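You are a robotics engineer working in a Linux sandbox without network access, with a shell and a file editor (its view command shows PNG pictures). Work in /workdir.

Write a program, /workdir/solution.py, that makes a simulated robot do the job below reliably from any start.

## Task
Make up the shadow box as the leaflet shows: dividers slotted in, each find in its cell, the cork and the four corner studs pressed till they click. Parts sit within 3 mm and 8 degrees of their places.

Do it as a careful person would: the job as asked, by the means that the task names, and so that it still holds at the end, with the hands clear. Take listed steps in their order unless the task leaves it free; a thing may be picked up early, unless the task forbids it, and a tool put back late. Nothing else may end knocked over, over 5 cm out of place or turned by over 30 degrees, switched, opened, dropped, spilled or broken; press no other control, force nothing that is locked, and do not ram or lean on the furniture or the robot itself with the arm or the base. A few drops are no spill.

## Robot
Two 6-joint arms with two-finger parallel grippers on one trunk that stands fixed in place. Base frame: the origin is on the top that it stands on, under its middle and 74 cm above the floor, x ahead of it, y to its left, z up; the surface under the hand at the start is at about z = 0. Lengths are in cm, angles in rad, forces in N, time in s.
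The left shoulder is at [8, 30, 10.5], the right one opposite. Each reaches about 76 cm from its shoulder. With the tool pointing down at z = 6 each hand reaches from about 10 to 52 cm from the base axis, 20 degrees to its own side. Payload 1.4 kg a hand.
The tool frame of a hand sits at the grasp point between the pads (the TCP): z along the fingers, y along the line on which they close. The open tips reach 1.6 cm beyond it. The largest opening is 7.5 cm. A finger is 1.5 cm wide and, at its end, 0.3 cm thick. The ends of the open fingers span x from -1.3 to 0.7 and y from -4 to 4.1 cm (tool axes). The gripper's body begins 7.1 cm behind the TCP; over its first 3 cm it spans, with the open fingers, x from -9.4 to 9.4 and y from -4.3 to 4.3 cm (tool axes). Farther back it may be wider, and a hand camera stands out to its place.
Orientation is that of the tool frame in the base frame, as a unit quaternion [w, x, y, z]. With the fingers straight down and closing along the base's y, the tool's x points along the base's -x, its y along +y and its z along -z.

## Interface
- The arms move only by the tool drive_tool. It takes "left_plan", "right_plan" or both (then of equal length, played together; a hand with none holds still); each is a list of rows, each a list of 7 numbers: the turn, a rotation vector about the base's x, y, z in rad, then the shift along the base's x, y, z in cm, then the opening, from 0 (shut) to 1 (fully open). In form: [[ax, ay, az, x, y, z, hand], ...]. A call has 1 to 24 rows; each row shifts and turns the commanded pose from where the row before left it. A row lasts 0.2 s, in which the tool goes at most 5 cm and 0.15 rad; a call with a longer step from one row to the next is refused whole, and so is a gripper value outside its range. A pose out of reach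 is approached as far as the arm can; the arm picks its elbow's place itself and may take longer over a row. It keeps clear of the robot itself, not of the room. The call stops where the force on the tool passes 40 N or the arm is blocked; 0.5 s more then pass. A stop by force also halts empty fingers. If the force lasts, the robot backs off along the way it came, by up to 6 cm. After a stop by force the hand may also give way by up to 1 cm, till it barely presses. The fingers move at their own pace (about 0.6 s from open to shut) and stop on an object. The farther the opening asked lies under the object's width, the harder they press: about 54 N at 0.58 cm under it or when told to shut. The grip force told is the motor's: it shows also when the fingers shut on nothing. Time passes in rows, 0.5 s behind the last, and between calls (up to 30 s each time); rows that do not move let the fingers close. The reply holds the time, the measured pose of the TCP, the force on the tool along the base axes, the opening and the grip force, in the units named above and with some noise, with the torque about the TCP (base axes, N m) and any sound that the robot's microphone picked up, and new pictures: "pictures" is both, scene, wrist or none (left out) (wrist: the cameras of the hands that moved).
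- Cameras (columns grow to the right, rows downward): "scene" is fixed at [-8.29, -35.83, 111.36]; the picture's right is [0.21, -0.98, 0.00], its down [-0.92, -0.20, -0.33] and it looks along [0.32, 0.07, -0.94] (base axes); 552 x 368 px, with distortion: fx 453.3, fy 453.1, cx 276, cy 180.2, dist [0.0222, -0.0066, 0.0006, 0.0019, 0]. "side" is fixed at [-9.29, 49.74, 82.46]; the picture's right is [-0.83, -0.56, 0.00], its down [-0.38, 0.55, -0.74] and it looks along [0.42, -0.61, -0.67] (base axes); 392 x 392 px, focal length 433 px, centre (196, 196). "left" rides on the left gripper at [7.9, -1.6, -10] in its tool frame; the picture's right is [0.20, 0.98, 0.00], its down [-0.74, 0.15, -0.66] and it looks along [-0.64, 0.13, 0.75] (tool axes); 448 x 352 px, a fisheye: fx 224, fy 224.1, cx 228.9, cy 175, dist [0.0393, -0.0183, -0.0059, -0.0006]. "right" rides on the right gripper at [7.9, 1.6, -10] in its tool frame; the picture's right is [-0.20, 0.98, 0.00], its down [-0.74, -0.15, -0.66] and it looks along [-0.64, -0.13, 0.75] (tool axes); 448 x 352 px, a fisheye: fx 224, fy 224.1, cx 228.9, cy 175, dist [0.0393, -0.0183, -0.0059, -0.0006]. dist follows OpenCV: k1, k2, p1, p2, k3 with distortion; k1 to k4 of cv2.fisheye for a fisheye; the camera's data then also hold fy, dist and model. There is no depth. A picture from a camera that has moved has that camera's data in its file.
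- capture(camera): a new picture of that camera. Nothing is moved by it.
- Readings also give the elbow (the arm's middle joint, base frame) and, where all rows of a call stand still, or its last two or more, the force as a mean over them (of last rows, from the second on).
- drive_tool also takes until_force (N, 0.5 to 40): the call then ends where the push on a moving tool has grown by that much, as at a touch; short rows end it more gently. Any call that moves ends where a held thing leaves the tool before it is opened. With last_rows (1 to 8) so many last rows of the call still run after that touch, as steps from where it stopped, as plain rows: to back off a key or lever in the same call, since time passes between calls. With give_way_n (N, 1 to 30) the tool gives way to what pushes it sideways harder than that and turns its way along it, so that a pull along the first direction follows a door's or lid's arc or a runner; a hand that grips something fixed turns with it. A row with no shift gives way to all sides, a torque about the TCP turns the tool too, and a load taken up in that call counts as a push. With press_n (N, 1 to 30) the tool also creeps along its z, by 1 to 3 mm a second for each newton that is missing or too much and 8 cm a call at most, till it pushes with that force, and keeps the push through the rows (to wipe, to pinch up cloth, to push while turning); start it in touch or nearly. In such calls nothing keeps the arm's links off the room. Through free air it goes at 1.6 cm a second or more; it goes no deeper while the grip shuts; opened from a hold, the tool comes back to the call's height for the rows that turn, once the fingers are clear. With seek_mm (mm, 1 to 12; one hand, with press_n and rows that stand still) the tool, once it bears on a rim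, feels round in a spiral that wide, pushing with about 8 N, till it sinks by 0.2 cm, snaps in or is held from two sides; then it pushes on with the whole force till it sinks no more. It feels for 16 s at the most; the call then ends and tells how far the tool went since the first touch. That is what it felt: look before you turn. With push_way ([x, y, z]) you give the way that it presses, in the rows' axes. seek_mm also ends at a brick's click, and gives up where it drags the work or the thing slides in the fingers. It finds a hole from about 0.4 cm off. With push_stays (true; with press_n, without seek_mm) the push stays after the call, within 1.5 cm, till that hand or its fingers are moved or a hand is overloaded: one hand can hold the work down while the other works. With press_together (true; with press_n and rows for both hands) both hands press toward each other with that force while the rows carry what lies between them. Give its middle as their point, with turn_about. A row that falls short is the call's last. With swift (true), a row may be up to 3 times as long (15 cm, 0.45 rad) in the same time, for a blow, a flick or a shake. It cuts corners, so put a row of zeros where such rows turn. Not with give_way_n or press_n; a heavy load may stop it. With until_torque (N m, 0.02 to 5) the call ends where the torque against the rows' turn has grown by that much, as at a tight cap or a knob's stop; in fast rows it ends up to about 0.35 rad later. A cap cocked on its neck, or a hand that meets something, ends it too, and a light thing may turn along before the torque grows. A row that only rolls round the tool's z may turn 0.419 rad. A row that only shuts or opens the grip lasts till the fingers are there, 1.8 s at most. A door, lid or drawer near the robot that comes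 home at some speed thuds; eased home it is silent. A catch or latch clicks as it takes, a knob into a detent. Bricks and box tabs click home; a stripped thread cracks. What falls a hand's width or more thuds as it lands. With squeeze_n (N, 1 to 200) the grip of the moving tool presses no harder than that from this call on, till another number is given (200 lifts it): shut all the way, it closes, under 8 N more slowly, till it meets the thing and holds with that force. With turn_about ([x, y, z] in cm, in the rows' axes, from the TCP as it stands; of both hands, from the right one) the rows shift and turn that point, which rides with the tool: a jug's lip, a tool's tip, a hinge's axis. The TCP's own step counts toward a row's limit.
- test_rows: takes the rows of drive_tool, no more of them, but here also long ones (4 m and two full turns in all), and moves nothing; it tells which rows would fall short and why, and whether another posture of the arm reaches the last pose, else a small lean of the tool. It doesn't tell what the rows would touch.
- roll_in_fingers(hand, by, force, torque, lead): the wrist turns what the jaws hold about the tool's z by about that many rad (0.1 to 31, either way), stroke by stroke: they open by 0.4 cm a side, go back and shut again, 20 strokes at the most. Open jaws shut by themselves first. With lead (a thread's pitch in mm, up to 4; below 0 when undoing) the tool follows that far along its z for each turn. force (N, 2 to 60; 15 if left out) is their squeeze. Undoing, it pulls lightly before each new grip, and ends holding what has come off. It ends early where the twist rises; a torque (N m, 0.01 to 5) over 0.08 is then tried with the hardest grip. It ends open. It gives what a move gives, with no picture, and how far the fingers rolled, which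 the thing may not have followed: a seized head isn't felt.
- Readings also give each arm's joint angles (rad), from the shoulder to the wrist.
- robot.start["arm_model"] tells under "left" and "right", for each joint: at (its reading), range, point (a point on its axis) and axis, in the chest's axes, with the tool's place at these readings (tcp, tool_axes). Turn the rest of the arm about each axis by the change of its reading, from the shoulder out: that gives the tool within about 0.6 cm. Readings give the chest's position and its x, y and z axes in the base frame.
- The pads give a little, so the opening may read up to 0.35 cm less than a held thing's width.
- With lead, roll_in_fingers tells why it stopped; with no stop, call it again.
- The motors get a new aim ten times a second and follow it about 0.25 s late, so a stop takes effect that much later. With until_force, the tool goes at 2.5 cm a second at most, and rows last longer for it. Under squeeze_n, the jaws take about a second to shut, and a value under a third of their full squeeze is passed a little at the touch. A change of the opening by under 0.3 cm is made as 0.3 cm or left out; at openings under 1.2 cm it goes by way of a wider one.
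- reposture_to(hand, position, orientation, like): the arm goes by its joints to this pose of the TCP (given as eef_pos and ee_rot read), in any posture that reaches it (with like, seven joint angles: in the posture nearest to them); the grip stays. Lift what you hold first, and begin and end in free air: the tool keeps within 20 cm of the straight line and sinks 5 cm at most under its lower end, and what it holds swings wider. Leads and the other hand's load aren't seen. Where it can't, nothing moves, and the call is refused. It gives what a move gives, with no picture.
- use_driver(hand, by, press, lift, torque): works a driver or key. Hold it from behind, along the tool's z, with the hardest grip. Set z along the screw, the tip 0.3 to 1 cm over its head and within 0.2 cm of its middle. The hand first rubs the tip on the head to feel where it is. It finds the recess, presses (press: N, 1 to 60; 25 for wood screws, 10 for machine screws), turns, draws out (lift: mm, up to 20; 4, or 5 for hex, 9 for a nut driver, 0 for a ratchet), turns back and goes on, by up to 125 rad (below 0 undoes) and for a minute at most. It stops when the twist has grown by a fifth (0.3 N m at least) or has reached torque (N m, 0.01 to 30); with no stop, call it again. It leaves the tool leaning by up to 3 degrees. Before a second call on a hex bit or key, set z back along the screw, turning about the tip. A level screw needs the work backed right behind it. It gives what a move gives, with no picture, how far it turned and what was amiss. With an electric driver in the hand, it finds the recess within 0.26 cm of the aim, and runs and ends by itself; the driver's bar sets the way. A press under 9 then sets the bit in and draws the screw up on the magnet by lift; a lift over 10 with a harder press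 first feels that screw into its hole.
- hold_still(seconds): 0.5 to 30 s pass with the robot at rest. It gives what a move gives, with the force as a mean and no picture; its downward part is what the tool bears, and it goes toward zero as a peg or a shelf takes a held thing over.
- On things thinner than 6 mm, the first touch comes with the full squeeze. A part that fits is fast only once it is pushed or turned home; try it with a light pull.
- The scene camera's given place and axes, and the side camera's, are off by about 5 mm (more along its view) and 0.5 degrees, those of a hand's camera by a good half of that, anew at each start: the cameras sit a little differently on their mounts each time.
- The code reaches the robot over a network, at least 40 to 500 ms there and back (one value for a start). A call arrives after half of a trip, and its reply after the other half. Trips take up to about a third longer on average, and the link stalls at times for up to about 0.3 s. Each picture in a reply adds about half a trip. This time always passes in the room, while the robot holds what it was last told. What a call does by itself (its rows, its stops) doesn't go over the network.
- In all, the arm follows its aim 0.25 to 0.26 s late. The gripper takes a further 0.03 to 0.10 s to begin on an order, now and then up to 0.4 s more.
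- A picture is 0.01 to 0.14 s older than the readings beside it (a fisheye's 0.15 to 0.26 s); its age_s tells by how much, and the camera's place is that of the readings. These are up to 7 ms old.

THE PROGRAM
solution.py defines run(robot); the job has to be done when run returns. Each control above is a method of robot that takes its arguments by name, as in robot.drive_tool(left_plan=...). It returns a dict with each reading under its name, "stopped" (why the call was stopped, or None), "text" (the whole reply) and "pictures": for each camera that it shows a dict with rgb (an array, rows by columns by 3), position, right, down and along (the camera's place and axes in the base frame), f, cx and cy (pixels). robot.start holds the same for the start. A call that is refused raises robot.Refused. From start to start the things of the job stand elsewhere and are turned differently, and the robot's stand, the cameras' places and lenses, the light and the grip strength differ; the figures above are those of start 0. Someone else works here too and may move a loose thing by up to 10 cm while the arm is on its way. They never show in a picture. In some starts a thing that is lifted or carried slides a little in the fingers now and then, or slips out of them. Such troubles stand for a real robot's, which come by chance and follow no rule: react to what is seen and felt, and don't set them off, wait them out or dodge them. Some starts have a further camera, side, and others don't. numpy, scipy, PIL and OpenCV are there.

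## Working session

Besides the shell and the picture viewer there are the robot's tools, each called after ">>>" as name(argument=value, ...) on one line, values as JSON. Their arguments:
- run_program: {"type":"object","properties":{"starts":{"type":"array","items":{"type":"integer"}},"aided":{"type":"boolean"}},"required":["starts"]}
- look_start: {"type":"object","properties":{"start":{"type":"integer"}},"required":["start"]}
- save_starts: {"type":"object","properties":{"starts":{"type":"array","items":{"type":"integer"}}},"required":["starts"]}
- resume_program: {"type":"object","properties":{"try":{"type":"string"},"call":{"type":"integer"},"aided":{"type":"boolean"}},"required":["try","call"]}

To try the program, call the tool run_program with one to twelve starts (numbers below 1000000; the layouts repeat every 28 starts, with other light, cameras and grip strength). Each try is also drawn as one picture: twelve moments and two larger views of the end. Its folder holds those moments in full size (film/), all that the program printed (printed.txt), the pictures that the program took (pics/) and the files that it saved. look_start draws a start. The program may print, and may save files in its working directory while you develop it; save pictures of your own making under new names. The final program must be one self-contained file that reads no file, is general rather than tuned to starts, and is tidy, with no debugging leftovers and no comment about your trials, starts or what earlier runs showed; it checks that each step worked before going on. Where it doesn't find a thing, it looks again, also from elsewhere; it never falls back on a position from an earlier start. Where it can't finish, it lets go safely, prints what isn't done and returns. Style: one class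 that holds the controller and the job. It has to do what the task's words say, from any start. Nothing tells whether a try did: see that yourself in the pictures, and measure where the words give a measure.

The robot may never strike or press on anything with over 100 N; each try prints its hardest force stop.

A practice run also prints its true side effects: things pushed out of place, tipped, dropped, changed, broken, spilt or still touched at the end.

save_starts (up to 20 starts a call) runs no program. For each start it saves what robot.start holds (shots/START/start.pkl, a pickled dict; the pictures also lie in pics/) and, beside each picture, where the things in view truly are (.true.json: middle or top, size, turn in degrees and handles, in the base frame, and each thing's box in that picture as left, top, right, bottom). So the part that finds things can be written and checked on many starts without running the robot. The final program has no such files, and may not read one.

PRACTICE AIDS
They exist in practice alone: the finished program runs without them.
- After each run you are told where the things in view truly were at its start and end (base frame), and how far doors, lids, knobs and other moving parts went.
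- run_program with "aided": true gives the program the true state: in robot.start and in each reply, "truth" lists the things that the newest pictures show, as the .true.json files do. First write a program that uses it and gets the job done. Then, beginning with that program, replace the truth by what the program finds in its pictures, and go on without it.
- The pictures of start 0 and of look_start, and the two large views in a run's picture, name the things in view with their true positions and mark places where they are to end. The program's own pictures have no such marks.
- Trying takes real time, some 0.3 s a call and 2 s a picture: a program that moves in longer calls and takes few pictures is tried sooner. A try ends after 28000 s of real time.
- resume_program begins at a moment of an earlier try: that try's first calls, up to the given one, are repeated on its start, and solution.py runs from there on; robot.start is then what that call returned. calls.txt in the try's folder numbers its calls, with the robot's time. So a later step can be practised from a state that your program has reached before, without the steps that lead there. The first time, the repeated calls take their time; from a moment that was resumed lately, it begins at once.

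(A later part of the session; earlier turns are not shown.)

```bash
cd /workdir; wc -l src/*.py; ls runs | tail -20; cat src/q_put.py
```

```text
   104 src/a_geometry.py
   128 src/b_arm.py
   103 src/c_models.py
   146 src/d_vision.py
   226 src/e_things.py
   194 src/f_search.py
   417 src/m_job.py
    99 src/n_find.py
   122 src/o_plan.py
   137 src/p_pick.py
   218 src/q_put.py
   102 src/r_work.py
  1996 total
021_start1
021_start2
021_start3
021_start4
021_start5
023_start60
024_start57
024_start60
024_start66
024_start67
024_start69
024_start70
024_start71
024_start74
024_start75
024_start76
024_start77
024_start78
colours.pkl
guard.pkl

    # ---- putting in

    def fit_held(self, view):
        """Correct the held part's pose in the tool's axes by a picture, also where it has slid in the fingers."""
        held, kind = self.held, self.held.part.kind
        eye = inverse(self.mount(held.hand))
        brightness = np.median(sample(view.image, project(view.lens, apply(eye @ held.pose, kind.face))[None]))
        bare = Record(image=view.image * np.float32(np.clip(60 / (brightness + 1), 1, 3)), tones=view.tones, lens=view.lens,
                      clear=np.full_like(view.clear, 255))
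        fingers = [(fingers_model(held.width - 0.1), eye)]
        tool = inverse(held.pose)
        pinch = flat_pose(*apply(tool, (0, 0, 1))[:2], np.arctan2(-tool[0, 1], tool[1, 1]), kind.band[1] - 0.4)

        def moved(step):
            return nudged(pinch, step) @ inverse(pinch)

        def best_fit(spread, steps):
            _, J = linearised(lambda step: offset(np.eye(4), moved(step)), np.zeros(6))
            spread = J @ np.diag(np.array(spread) ** 2) @ J.T
            fits = [fit(bare, kind.solid, eye @ held.pose, spread, (2.5, 2, 1.5, 1.5), eye @ held.pose @ moved(step), fingers)
                    for step in steps]
            for found in fits:
                found.shift = norm((inverse(pinch) @ inverse(eye @ held.pose) @ found.pose @ pinch)[:3, 3])
                found.merit = found.share * (0.4 + 0.6 * looks_like(kind, bare, found.pose)) - 0.1 * found.shift
            return max(fits, key=lambda each: each.merit)

        yaw = 0.01 if kind.period == np.pi else 0.04 if kind.period else 1e-4
        found = best_fit([0.2, 0.03, 0.01, 0.006, 0.012, yaw], [(x, 0, 0, 0, 0, 0) for x in np.linspace(-0.5, 0.5, 9)])
        if found.shift > 0.22 or found.merit < 0.6:
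            steps = [(x, 0, z, 0, pitch / max(1, kind.radius), 0)
                     for x in (-0.3, 0, 0.3) for z in (0.15, -0.1, -0.35, -0.6) for pitch in (-0.3, 0, 0.3)]
            slid = best_fit([0.2, 0.03, 0.4, 0.01, 0.15, yaw], steps)
            if slid.merit > max(0.6, found.merit + (0.15 if found.shift < 0.22 else -0.05)) and slid.shift > 0.22:
                found, held.doubt = slid, 0.3
        if found.merit > 0.35 + found.shift / 3:
            held.pose = inverse(eye) @ found.pose
        held.last = found

    def sight_box(self, view):
        """The box's pose as this picture shows it, even if it was moved; None where it doesn't show."""
        def fitted(shift, turn):
            others = [(solid, T) for solid, T in self.others_in(view) if solid is not BOX and shift < 1]
            if self.held:
                others.append((self.held.part.kind.solid, inverse(self.mount(view.hand)) @ self.held.pose))
            self.covariance[BOX_STATE, BOX_STATE] += np.diag([shift, shift, turn, 0]) ** 2
            return self.fit_box(view, others)

        found = fitted(0.05, 0.003)
        if found.share < 0.68:
            covariance = self.covariance.copy()
            elsewhere = fitted(4, 0.1)
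            if elsewhere.good and elsewhere.share > found.share + 0.08:
                self.learn([elsewhere.clue])
                view.camera = self.camera(view.hand, view.q)
                found = fitted(0.2, 0.02)
            else:
                self.covariance = covariance
        if not found.good:
            return None
        self.learn([found.clue])
        view.camera = self.camera(view.hand, view.q)
        return view.camera @ found.pose

    def find_box_again(self, hand):
        """Look for the box from other places. Tells whether it was found."""
        for q in self.box_views(hand, 4):
            view = self.look_from(hand, q)
            if view and self.sight_box(view) is not None:
                return True
        return False

    def stance_with_load(self, where):
        """The best way for the hand to stand with the held part at this pose, or None."""
        return self.stance(self.held.hand, self.held.part, where, Record(width=self.held.width, pose=inverse(self.held.pose)))

    def deliver(self, goal):
        """Carry the held part to its goal in the box, put it in and let go. Tells whether it is in."""
        held, hand = self.held, self.held.hand
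        for _ in range(8):
            expected = self.box()
            stance = self.stance_with_load(expected @ goal) if self.holding() else None
            if stance is None:
                return False
            seat = goal @ stance.spin
            view = self.hover(hand, stance)
            if view is None or not self.holding():
                continue
            box = self.sight_box(view)
            if box is None and not self.find_box_again(hand):
                return False
            if box is not None and norm(offset(expected @ seat, self.box() @ seat)[:2]) < 1.5:
                self.fit_held(view)
                if self.insert(seat, box):
                    self.let_go(stance.opening)
                    held.part.seat = goal
                    return True
                self.ease(hand)
                self.rise(hand)
                if norm(offset(expected, self.box())[:2]) < 1.5:
                    return False
        return False

    def insert(self, seat, box):
        """Let the held part down into its seat, tapping round it where it doesn't go in. Tells whether it is in."""
        held, hand, kind = self.held, self.held.hand, self.held.part.kind
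        depth, lever = kind.entry - seat[2, 3], kind.radius * kind.racked
        along = yaw_of(self.tool(hand))

        def tool_at(height, aside=(0, 0)):
            return shifted(box @ seat, apply(flat_pose(0, 0, along), (*aside, height))) @ inverse(held.pose)

        def height_now():
            return offset(box @ seat, self.tool(hand) @ held.pose)[2]

        def look_closely():
            """Measure the box and the part anew. Returns how much that changes the tool's goal."""
            nonlocal box
            view, before = self.look(hand), tool_at(0)
            box = self.sight_box(view)
            if box is None or not self.holding():
                return np.inf
            self.fit_held(view)
            return norm(offset(before, tool_at(0))[:3])

        def work_in(aside, enough):
            """Push the part down till it stops, and wiggle it where that is too soon. Tells whether it got low enough."""
            for push in (3, 5, 7):
                before = np.inf
                while 0.05 < height_now() < before - 0.45:
                    before = height_now()
                    if not self.glide(hand, tool_at(max(before - 0.8, -0.45), aside), push, step=0.5, still=1):
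                        return False
                if height_now() > enough and push < 7:
                    self.wiggle(0.3)
                if height_now() < enough:
                    return True
            return False

        for _ in range(3):
            change = look_closely() if self.settle(hand, tool_at(depth + 0.45 + held.doubt), 0.3, lever) else np.inf
            if change > 1.5:
                return False
            if change < 0.3:
                break
        entered = depth - min(0.28 if kind.pressed else 0.15, depth / 2)
        for tap, aside in enumerate(TAPS):
            if not (self.settle(hand, tool_at(depth + 0.3 + held.doubt, aside), kind.play, lever)
                    and self.glide(hand, tool_at(max(depth - 0.75 - held.doubt, -0.45), aside), step=0.3, still=1)):
                return False
            if tap and height_now() > entered:
                self.wiggle(0.25 + 0.015 * tap)
            if height_now() > entered + 0.015 * tap:
                self.bear_on(height_now() - depth)
            elif self.press(hand, tool_at(-0.2, aside)) if kind.pressed else work_in(aside, 0.2 + 0.015 * tap + held.doubt):
                return True
            else:
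                self.ease(hand)
            if look_closely() > 1.5:
                return False
        return False

    def wiggle(self, radius):
        """Circle the held part round where it is aimed at, and turn it to and fro unless it is round."""
        hand, twist = self.held.hand, 0.06 * radius * (self.held.part.kind.period > 1)
        centre, place = self.aim[hand], pose(self.aim[hand][:3, 3])
        circling = [place @ flat_pose(radius * np.cos(angle), radius * np.sin(angle), twist * np.sin(1.5 * angle)) @ inverse(place) @ centre
                    for angle in np.linspace(0, 4 * np.pi, 19)]
        self.drive(hand, [*circling, centre], still=1)

    def bear_on(self, excess):
        """Correct a slid part's pose along the camera's line of sight, as it touches what it seems to lie above by excess."""
        held = self.held
        if abs(excess) < 3 * held.doubt:
            sight = (inverse(held.pose) @ self.mount(held.hand))[:3, 3]
            held.pose, held.doubt = held.pose @ pose(-excess * sight / sight[2]), 0.0

    def press(self, hand, T):
        """Press toward a pose of the tool, harder and harder. Tells whether something clicked."""
        for push in (6, 12, 18, 24, 29):
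            moved = self.glide(hand, T, push, step=0.6, still=1)
            if "snap" in self.reply["text"] or not moved:
                break
        return "snap" in self.reply["text"]

    def ease(self, hand):
        """Take back the push on the tool."""
        self.glide(hand, self.tool(hand), step=1.5)

    def let_go(self, opening):
        """Ease the push, open the fingers and leave upward. Returns where the part was left."""
        hand = self.held.hand
        self.ease(hand)
        where = self.tool(hand) @ self.held.pose
        self.drive(hand, grip=opening, still=1)
        self.held = None
        self.rise(hand, step=1.0, still=1, picture=True)
        return where

    def set_down(self, target=None):
        """Set the held part down on the table, at the target or else at a free spot. Tells whether it stands there."""
        held, hand = self.held, self.held.hand
        spots, here = self.free_spots(held.part), self.tool(hand) @ held.pose
        strain = (norm(spots - SHOULDER[hand][:2], axis=1) - 33) ** 2 / 4 + norm(spots - here[:2, 3], axis=1)
        turns = np.arange(0, held.part.kind.period + 0.01, np.pi / 4)
        for where in [target] * (target is not None) + [flat_pose(*spots[i], yaw) for i in np.argsort(strain)[:40:2] for yaw in turns]:
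            stance = self.stance_with_load(where)
            view = stance and self.hover(hand, stance)
            if not self.holding():
                return False
            if view:
                self.fit_held(view)
                height = self.feel_table(hand, where @ stance.spin @ inverse(held.pose))
                if height is not None:
                    held.part.pose = levelled(self.let_go(stance.opening))
                    return True
                self.rise(hand)
        return False
```

```bash
cd /workdir; cat src/r_work.py; cat src/e_things.py
```

```text
    # ---- the job

    def check_seat(self, part, view, box):
        """Whether a picture, in which the box has this pose, shows a part in its seat."""
        kind, expected = part.kind, inverse(view.camera) @ box @ part.seat
        spread = [0.2, 0.2, 0.05, 0.03, 0.03, 0.1 if kind.period else 1e-4]
        found = fit(view, kind.solid, expected, spread, (4, 3, 2, 1.5), others=self.others_in(view, part))
        miss = offset(expected, found.pose)
        return found.share * (0.5 + 0.5 * looks_like(kind, view, found.pose)) > 0.55 and norm(miss[:2]) < 0.27 and abs(miss[5]) < 0.13

    def inspect(self, parts, hand):
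        """Check by sight that parts sit in their seats, from several places if need be.

        A part that shows on the table instead counts as loose again.
        """
        def outlooks():
            yield self.look(hand)
            for side in (hand, OTHER[hand]):
                self.park(OTHER[side])
                yield from filter(None, (self.look_from(side, q, FULL_OPENING) for q in self.box_views(side, 4)))

        views = []
        for view in outlooks():
            views.append(view)
            box = self.sight_box(view)
            for part in parts:
                part.confirmed = box is not None and self.check_seat(part, view, box)
            parts = [part for part in parts if not part.confirmed]
            if not parts:
                break
        for part in parts:
            seat, part.seat = part.seat, None
            if self.search([part], views, self.box() @ seat) < FOUND + 0.1:
                part.pose, part.seat = None, seat

    def install(self, kind):
        """Put all parts of a kind in their seats. Tells whether they are."""
        for _ in range(4 + 3 * len(kind.goals)):
            parts = [part for part in self.parts if part.kind is kind and part.seat is None]
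            if not parts:
                return True
            plan = self.approach([part for part in parts if part.pose is not None])
            if plan is None:
                for part in parts:
                    part.pose = None
                self.shunned.clear()
                self.look_everywhere()
            elif self.pick_up(plan):
                if plan.seat is None:
                    self.set_down(plan.target)
                elif self.deliver(plan.seat):
                    self.inspect([plan.part], plan.hand)
            if self.held and self.holding() and not self.set_down() and self.holding():
                return False
            if self.held:
                self.lose()
        return all(part.seat is not None for part in self.parts if part.kind is kind)

    def make_up(self):
        """Take the leaflet's steps in their order, as far as they work, and look the result over."""
        self.survey()
        for _ in range(2):
            if not all(self.install(kind) for kind in KINDS):
                return
            uppermost = {part.seat[:2].tobytes(): part for part in self.parts}
            self.inspect(list(uppermost.values()), min(HANDS, key=lambda hand: self.reading(hand)[2, 3]))
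            if all(part.seat is not None for part in self.parts):
                return

    def wind_up(self):
        """Lower what is still held till it rests, let go of it, and take the hands away."""
        if self.held:
            hand = self.held.hand
            for _ in range(40):
                before = self.tool(hand)
                if not self.glide(hand, raised(before, -0.8), step=0.4, still=1) or self.tool(hand)[2, 3] > before[2, 3] - 0.2:
                    break
            self.let_go(self.held.width + 1.5)
        for hand in sorted(HANDS, key=lambda side: self.reading(side)[2, 3]) if self.table is not None else ():
            self.rise(hand)
            self.park(hand)

    def report(self):
        missing = [part.kind.name for part in self.parts if part.seat is None]
        unseen = [part.kind.name for part in self.parts if part.seat is not None and not part.confirmed]
        if missing:
            print("Not done, not in the box:", ", ".join(missing))
        if unseen:
            print("Put in, but not seen to sit right:", ", ".join(unseen))
        if not missing and not unseen:
            print("The shadow box is made up.")


def run(robot):
    job = ShadowBoxJob(robot)
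    for stage in (job.make_up, job.wind_up):
        try:
            stage()
        except (robot.Refused, ArithmeticError, LookupError, TypeError, ValueError) as error:
            print("Had to stop:", repr(error))
    job.report()
# ------------------------------------------------------------------------------------------ the things

FLOOR, RIM = 0.66, 3.14
BOX_LENGTH, BOX_WIDTH, INNER_LENGTH, INNER_WIDTH = 12.9, 7.2, 11.8, 6.1  # all from the middle
CORNER_PINS = [(i * 12.35, j * 6.65) for i, j in ((-1, -1), (-1, 1), (1, 1), (1, -1))]


def cell(column, row):
    """The middle of a cell; columns count from the leaflet's left, row 1 is the far one and -1 the near one."""
    return (column - 1.5) * 6, row * 3.15


def box_model():
    cones, blocks, lines = [], [], []

    def post(place, radius, bottom, top, rounded=False):
        cones.append((*place, radius, radius, bottom, top - rounded * radius * 0.6))
        lines.extend([circle(*place, radius, bottom, 0.4), circle(*place, radius * (0.7 if rounded else 1), top, 0.4)])

    def block(place, a, b, bottom, top):
        blocks.append((*place, a, b, bottom, top))
        lines.append(block_edges(*blocks[-1]))

    for place in (cell(0, 1), cell(3, -1)):
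        post(place, 0.28, FLOOR, 2.52, rounded=True)
    for place in (cell(0, -1), cell(3, 1)):
        post(place, 0.79, FLOOR, 2.13)
        post(place, 0.285, 2.13, 4.1, rounded=True)
    post(cell(2, 1), 1.43, FLOOR, 1.29)
    lines.append(circle(*cell(2, 1), 1.06, 1.29, 0.4))
    post(cell(2, -1), 1.05, FLOOR, 1.56)
    post(cell(2, -1), 0.52, 1.56, 2.96, rounded=True)
    block(cell(1, 1), 0.79, 1.49, FLOOR, 2.31)
    block(cell(1, 1), 0.27, 0.77, 2.31, 2.78)
    block(cell(1, -1), 1.48, 2.59, FLOOR, 2.46)
    lines.append(rectangle(*cell(1, -1), 1.14, 2.26, 2.46))
    cones += [(*place, 0.17, 0.17, RIM, 3.7) for place in CORNER_PINS]
    lines.append(rectangle(0, 0, BOX_LENGTH, BOX_WIDTH, RIM))
    for side in (-1, 1):
        blocks += [(side * 12.35, 0, 0.55, BOX_WIDTH, 0, RIM), (0, side * 6.65, BOX_LENGTH, 0.55, 0, RIM)]
        for x in (-9, -3, 3, 9):
            lines += [rectangle(x * 1.004, side * 3.19, 2.68, 2.87, FLOOR, 0.75),
                      line((x - 2.5, side * INNER_WIDTH, RIM), (x + 2.5, side * INNER_WIDTH, RIM), 0.6)]
        for other in (-1, 1):
            x, y = side * INNER_LENGTH, side * INNER_WIDTH
            lines += [line((x, other * 0.5, RIM), (x, other * 5.8, RIM), 0.6),
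                      line((x, other * 0.23, 1), (x, other * 0.23, RIM), 0.7)]
            lines += [line((slot + other * 0.23, y, 1), (slot + other * 0.23, y, RIM), 0.7) for slot in (-6, 0, 6)]
    return model(cones, blocks, lines)


def open_fingers_model():
    """The outline of the fully open fingers as a hand's camera sees them, in the tool's axes."""
    lines = []
    for side in (-1, 1):
        outer, knee, shoulder, back, middle, root, tip, tip_end = (
            (x, side * (FULL_OPENING / 2 + y), z) for x, y, z in
            ((0.63, 0.298, 1.3), (0.66, 0.731, -1.25), (0.678, 2.192, -4.8), (-0.504, -0.018, 1.5),
             (-3.264, 0.097, -1.6), (-5.355, 0.249, -4), (0.522, 0, 1.6), (0.522, 0.12, 1.6)))
        lines += [line(outer, knee, 0.3), line(knee, shoulder), line(back, middle), line(middle, root, 0.7),
                  line(tip, tip_end, 0.04)]
    return model(lines=lines)


def fingers_model(opening):
    """The fingers and the front of the gripper's body as blocks, in the tool's axes."""
    levels, backs, thicknesses = np.array(FINGER_SECTIONS)[::-1].T
    blocks = [(-4.3, 0, 5.1, 4.3, -11, -6.5)]
    for z in np.arange(TIP, -6.5, -0.45):
        back, thickness = np.interp(z - 0.3, levels, backs), np.interp(z - 0.3, levels, thicknesses)
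        blocks += [((0.66 + back) / 2, side * (opening + thickness) / 2, (0.66 - back) / 2, thickness / 2, z - 0.45, z)
                   for side in (-1, 1)]
    return model(blocks=blocks)


def rack_model():
    clips = [(i * 4, y + j * 0.53, 0.78, 0.27, PLATE, 1.2) for i in (-1, 1) for j in (-1, 1) for y in (-6.75, -2.25, 2.25, 6.75)]
    return model(blocks=[(0, 0, RACK_WIDTH, RACK_LENGTH, 0, PLATE), *clips])


def divider_model(half_length, notches, from_top):
    """A strip that stands on its edge along x, notched to half its height."""
    open_side, whole_side, middle = (2.55, 0.03, 1.27) if from_top else (0.03, 2.55, 1.3)
    ends = [-half_length, *[x + side * 0.26 for x in notches for side in (-1, 1)], half_length]
    corners, blocks = [], [(0, 0, half_length, 0.205, *sorted((whole_side, middle)))]
    for a, b in zip(ends[::2], ends[1::2]):
        corners += [(a, middle), (a, open_side), (b, open_side), (b, middle)]
        blocks.append(((a + b) / 2, 0, (b - a) / 2, 0.205, 0.03, 2.55))
    corners[0], corners[-1] = (-half_length, whole_side), (half_length, whole_side)
    lines = []
    for (x, z), (next_x, next_z) in zip(corners, corners[1:] + corners[:1]):
        lines += [line((x, y, z), (next_x, y, next_z), 0.7 if z == next_z else 0.25) for y in (-0.205, 0.205)]
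        lines.append(line((x, -0.16, z), (x, 0.16, z), 0.05))
    return model(blocks=blocks, lines=lines)


def disc_model(radius):
    return turned_model([(radius, radius, 0.03, 0.77)], [(radius, 0.03), (radius, 0.77), (0.36, 0.77)])


def cog_model(teeth, radius, half_tooth):
    tooth = [(radius - 0.23, -half_tooth), (radius, -half_tooth), (radius, half_tooth), (radius - 0.23, half_tooth)]
    corners = [corner for k in range(teeth) for corner in tooth @ flat_pose(0, 0, -2 * np.pi * (k + 0.6) / teeth)[:2, :2]]
    return model([(0, 0, radius - 0.05, radius - 0.05, 0, 0.78)], lines=[outline(corners, 0.78, 1), circle(0, 0, 0.36, 0.78, 0.22)])


def domino_model():
    pips = [circle(i * 0.55, j * 1.1 + i * 0.55, 0.165, 0.86) for i in (-1, 0, 1) for j in (-1, 1)]
    block = (0, 0, 1.085, 2.18, 0.03, 0.86)
    return model(blocks=[block], lines=[block_edges(*block, 0.3), *pips])


def mask_model():
    """The mask with its hair toward y: the strokes of its outline, ears, face, brows, eyes, nose, hair and mouth."""
    strokes = [[(0, 2.22), (0.34, 2.01), (0.69, 1.68), (0.95, 1.16), (1.1, 0.51), (1.08, -0.49), (1.03, -0.97),
                (0.82, -1.44), (0.52, -1.87), (0, -2.21)],
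               [(1.27, 0.08), (1.45, -0.19), (1.47, -0.52), (1.28, -0.92), (1.1, -0.98)],
               [(0.54, 1.5), (0.71, 0.91), (0.79, 0.36), (0.78, -0.89), (0.6, -1.39), (0.43, -1.77)],
               [(0, -0.06), (0.35, 0.33), (0.72, 0.33)], [(0.17, -0.2), (0.52, -0.13), (0.7, 0)],
               [(0.13, -0.3), (0.13, -0.87), (0.24, -1.13), (0, -1.25)], [(0, 0.55), (0.37, 0.9), (0.6, 0.89)],
               [(0, 1.52), (0.55, 1.62)], [(0, -1.52), (0.3, -1.57), (0, -1.77)]]
    lines = [outline(np.multiply(stroke, (side, 1)), 0.88, 0.22, closed=False) for stroke in strokes for side in (-1, 1)]
    return model([(0, y, 0.8, 0.8, 0, 0.87) for y in (-1.45, 1.45)],
                 [(0, 0, 1.12, 1.4, 0, 0.87), (0, -0.42, 1.5, 0.45, 0, 0.87)], lines, drawn=True)


PLATE, RACK_LENGTH, RACK_WIDTH = 0.5, 8.5, 5.5
FEET = model([(0, 0, 5, 5, 0, 4)], [(6, y, 3.6, 10.1, 0, 0.2) for y in (-30, 30)])  # of the mast and the arms
BOX, RACK, OPEN_FINGERS = box_model(), rack_model(), open_fingers_model()
SPOOL = turned_model([(1.17, 1.17, 0, 0.33), (1.14, 1.14, 0.33, 2.47), (1.17, 1.17, 2.47, 2.8)],
                     [(1.17, 0), (1.17, 2.47), (1.17, 2.8), (0.355, 2.8)])
BOTTLE = turned_model([(0.98, 0.98, 0, 2.05), (0.776, 0.776, 2.05, 2.75), (0.837, 0.837, 2.75, 3.03)],
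                      [(0.98, 0), (0.776, 2.31), (0.837, 3.03), (0.574, 3.04)])
CORK = turned_model([(0.38, 0.6, 0, 0.4), (0.7, 0.78, 0.4, 1.4)], [(0.38, 0), (0.7, 0.4), (0.78, 1.4)])
THIMBLE = turned_model([(0.96, 0.6, 0, 2.14)], [(0.96, 0), (0.605, 2.14)])
STUD = turned_model([(0.62, 0.62, 0, 0.56)], [(0.62, 0)], dome=(0.62, 0.56, 0.42))


def kind_of(name, solid, colours, goals, entry, band, holds, period=0.0, pressed=False, play=0.1, bright=False):
    """A kind of part.

    Its colour, as (warmth, greenness), lies between a pale and a strong one; a bright part is lighter than the table.
    Its goals are its bottom's poses in the box. It meets what takes it at the height entry, where it may be off by play.
    The fingers take it by the band between two heights, at one of its holds (width, x, y, the tool's yaw).
    Its period is the least turn that leaves it as it was; a round part has none.
    """
    width = holds[0][0]
    height = sum(solid.dome[1:]) if solid.dome else solid.lines[:, 2].max()
    steps = np.arange(-90, 91) * 0.15
    plane = np.stack(np.meshgrid(steps, steps[70:111], [0]), -1).reshape(-1, 3)
    tall = (0, 0, 0, 0, -9, 9)
    gap = distance_to(model(solid.cones + tall, solid.blocks + tall), plane)
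    spins = [flat_pose(0, 0, turn) for turn in np.arange(0, 2 * np.pi - 0.01, period or 15 * DEG)]
    return Record(name=name, solid=solid, colours=np.array(colours), goals=goals, entry=entry, band=band, holds=holds, period=period,
                  spins=spins, pressed=pressed, play=play, bright=bright, racked=width < 1, height=height,
                  radius=norm(plane[gap < 0.1], axis=1).max(), face=plane[gap < -min(0.3, 0.35 * width)] + (0, 0, height),
                  around=plane[(gap > 0.35) & (gap < 0.8), :2])


def in_cell(column, row, z):
    return [flat_pose(*cell(column, row), 0, z)]


def across(width, teeth=np.inf):
    """The one hold of a round part; on a cog it puts two teeth against each finger."""
    return [(width, 0, 0, 2 * np.pi * 0.1 / teeth + np.pi / 2)]


WOOD = (0.4, 0.07), (0.6, 0.09)
KINDS = [  # in the leaflet's order
    kind_of("long divider", divider_model(12.13, (-6, 0, 6), True), WOOD, [flat_pose(0, 0, 0, FLOOR)], RIM, (1.3, 2.55),
            [(0.4, -4.2, 0, 0), (0.4, 1.6, 0, 0)], np.pi, play=0.05),
    kind_of("short divider", divider_model(6.41, (0,), False), WOOD, [flat_pose(x, 0, np.pi / 2, FLOOR) for x in (-6, 0, 6)],
            RIM, (1.3, 2.55), [(0.4, -2.2, 0, 0)], np.pi, play=0.05),
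    kind_of("bottle", BOTTLE, ((-0.35, -0.07), (-1.3, -0.11)), in_cell(2, 1, FLOOR), 1.29, (1.0, 2.0), across(2.0), play=0.05),
    kind_of("teal spool", SPOOL, ((-0.7, 0.34), (-1.05, 0.51)), in_cell(3, -1, FLOOR), 2.52, (1.5, 2.8), across(2.35)),
    kind_of("red spool", SPOOL, ((0.8, -0.37), (1.25, -0.54)), in_cell(0, 1, FLOOR), 2.52, (1.5, 2.8), across(2.35)),
    kind_of("cork", CORK, ((0.62, 0.12), (0.8, 0.12)), in_cell(2, 1, FLOOR + 2.6), FLOOR + 3.1, (0.7, 1.4), across(1.6), pressed=True),
    kind_of("large bead", disc_model(1.46), ((0.5, -0.02), (1.5, 0.11)), in_cell(0, -1, 2.13), 4.1, (0.1, 0.8), across(3.0)),
    kind_of("large cog", cog_model(14, 1.66, 0.18), ((0.5, 0.14), (1.0, 0.29)), in_cell(3, 1, 2.13), 4.1, (0.1, 0.8),
            across(3.35, 14), 2 * np.pi / 14),
    kind_of("small bead", disc_model(1.0), ((0.0, 0.28), (0.12, 0.55)), in_cell(0, -1, 2.93), 4.1, (0.15, 0.8), across(2.1)),
    kind_of("small cog", cog_model(10, 1.12, 0.16), ((-0.08, 0.01), (0.0, 0.02)), in_cell(3, 1, 2.93), 4.1, (0.15, 0.8),
            across(2.25, 10), 2 * np.pi / 10, bright=True),
    kind_of("thimble", THIMBLE, ((-0.08, 0.02), (0.06, 0.04)), in_cell(2, -1, 1.56), 2.96, (0.3, 1.1), across(1.75)),
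    kind_of("domino", domino_model(), ((-0.07, 0.02), (0.18, 0.04)), in_cell(1, -1, 2.2), 2.42, (0.35, 0.9),
            [(2.2, 0, 0, np.pi / 2), (4.4, 0, 0, 0)], np.pi, bright=True),
    kind_of("mask", mask_model(), ((0.05, 0.01), (0.24, 0.02)), in_cell(1, 1, 2.31), 2.78, (0.1, 0.9),
            [(3.1, 0, -0.37, -np.pi / 2), (3.1, 0, -0.37, np.pi / 2), (4.5, 0, 0, 0), (4.5, 0, 0, np.pi)], 2 * np.pi),
    kind_of("corner stud", STUD, ((0.5, 0.17), (1.35, 0.38)), [flat_pose(*pin, 0, RIM) for pin in CORNER_PINS], 3.7, (0.15, 0.6),
            across(1.25), pressed=True)]
LEANS = np.array([0, 10, -10, 20, -20, 30, -30, 38, -38, 45]) * DEG
CELL_POINTS = np.array([(x, y, 2) for x in np.linspace(-12, 12, 7) for y in (-6, 0, 6)])
PAD = np.array([(x, 0, z) for z in np.arange(TIP, -1.3, -0.05) for x in np.arange(0.63, -3, -0.05)
                if x > np.interp(z, (-1.25, TIP), (-3.0, -0.5))])


def hold_pose(kind, hold, lean, aside=0.0):
    """The tool's pose in a part's axes: the fingers' lowest corner at the foot of its band, the pads' middle aside from the hold."""
    T = tool_pose((0, 0, 0), 0, lean)
    pad = apply(T, PAD)
    lift = kind.band[0] - pad[:, 2].min()
    touching = pad[pad[:, 2] + lift < min(kind.band[1], kind.band[0] + 0.8)]
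    return flat_pose(*hold[1:]) @ shifted(T, (aside - touching[:, 0].mean(), 0, lift))


def grips_of(kind):
    """All ways to grip a part, the handiest first; each has a width, a price and the tool's pose in the part's axes."""
    grips = [Record(width=hold[0], pose=hold_pose(kind, hold, lean, aside),
                    price=4 * lean ** 2 + 4 * abs(aside) + 1.5 * (hold[0] > kind.holds[0][0]))
             for hold in kind.holds for lean in LEANS for aside in ((0,) if kind.racked or lean > 0.55 else (0, 0.55, -0.55))]
    return sorted(grips, key=lambda grip: grip.price)


GRIPS = {kind.name: grips_of(kind) for kind in KINDS}
LEAFLET_WIDTH, LEAFLET_HEIGHT, LEAFLET_LEAN = 21.0, 28.0, 30 * DEG  # half the width; the height along its slope


def leaflet_gap(points):
    """The distance of points from the leaflet and its stand; its foot lies along y and it leans toward x."""
    x, y, z = points.T
    sin, cos = np.sin(LEAFLET_LEAN), np.cos(LEAFLET_LEAN)
    gaps = np.stack([np.maximum(z * sin - x * cos, x - 22), abs(y) - LEAFLET_WIDTH, z - LEAFLET_HEIGHT * cos])
    return norm(np.maximum(gaps, 0), axis=0) + np.minimum(gaps.max(0), 0)
```

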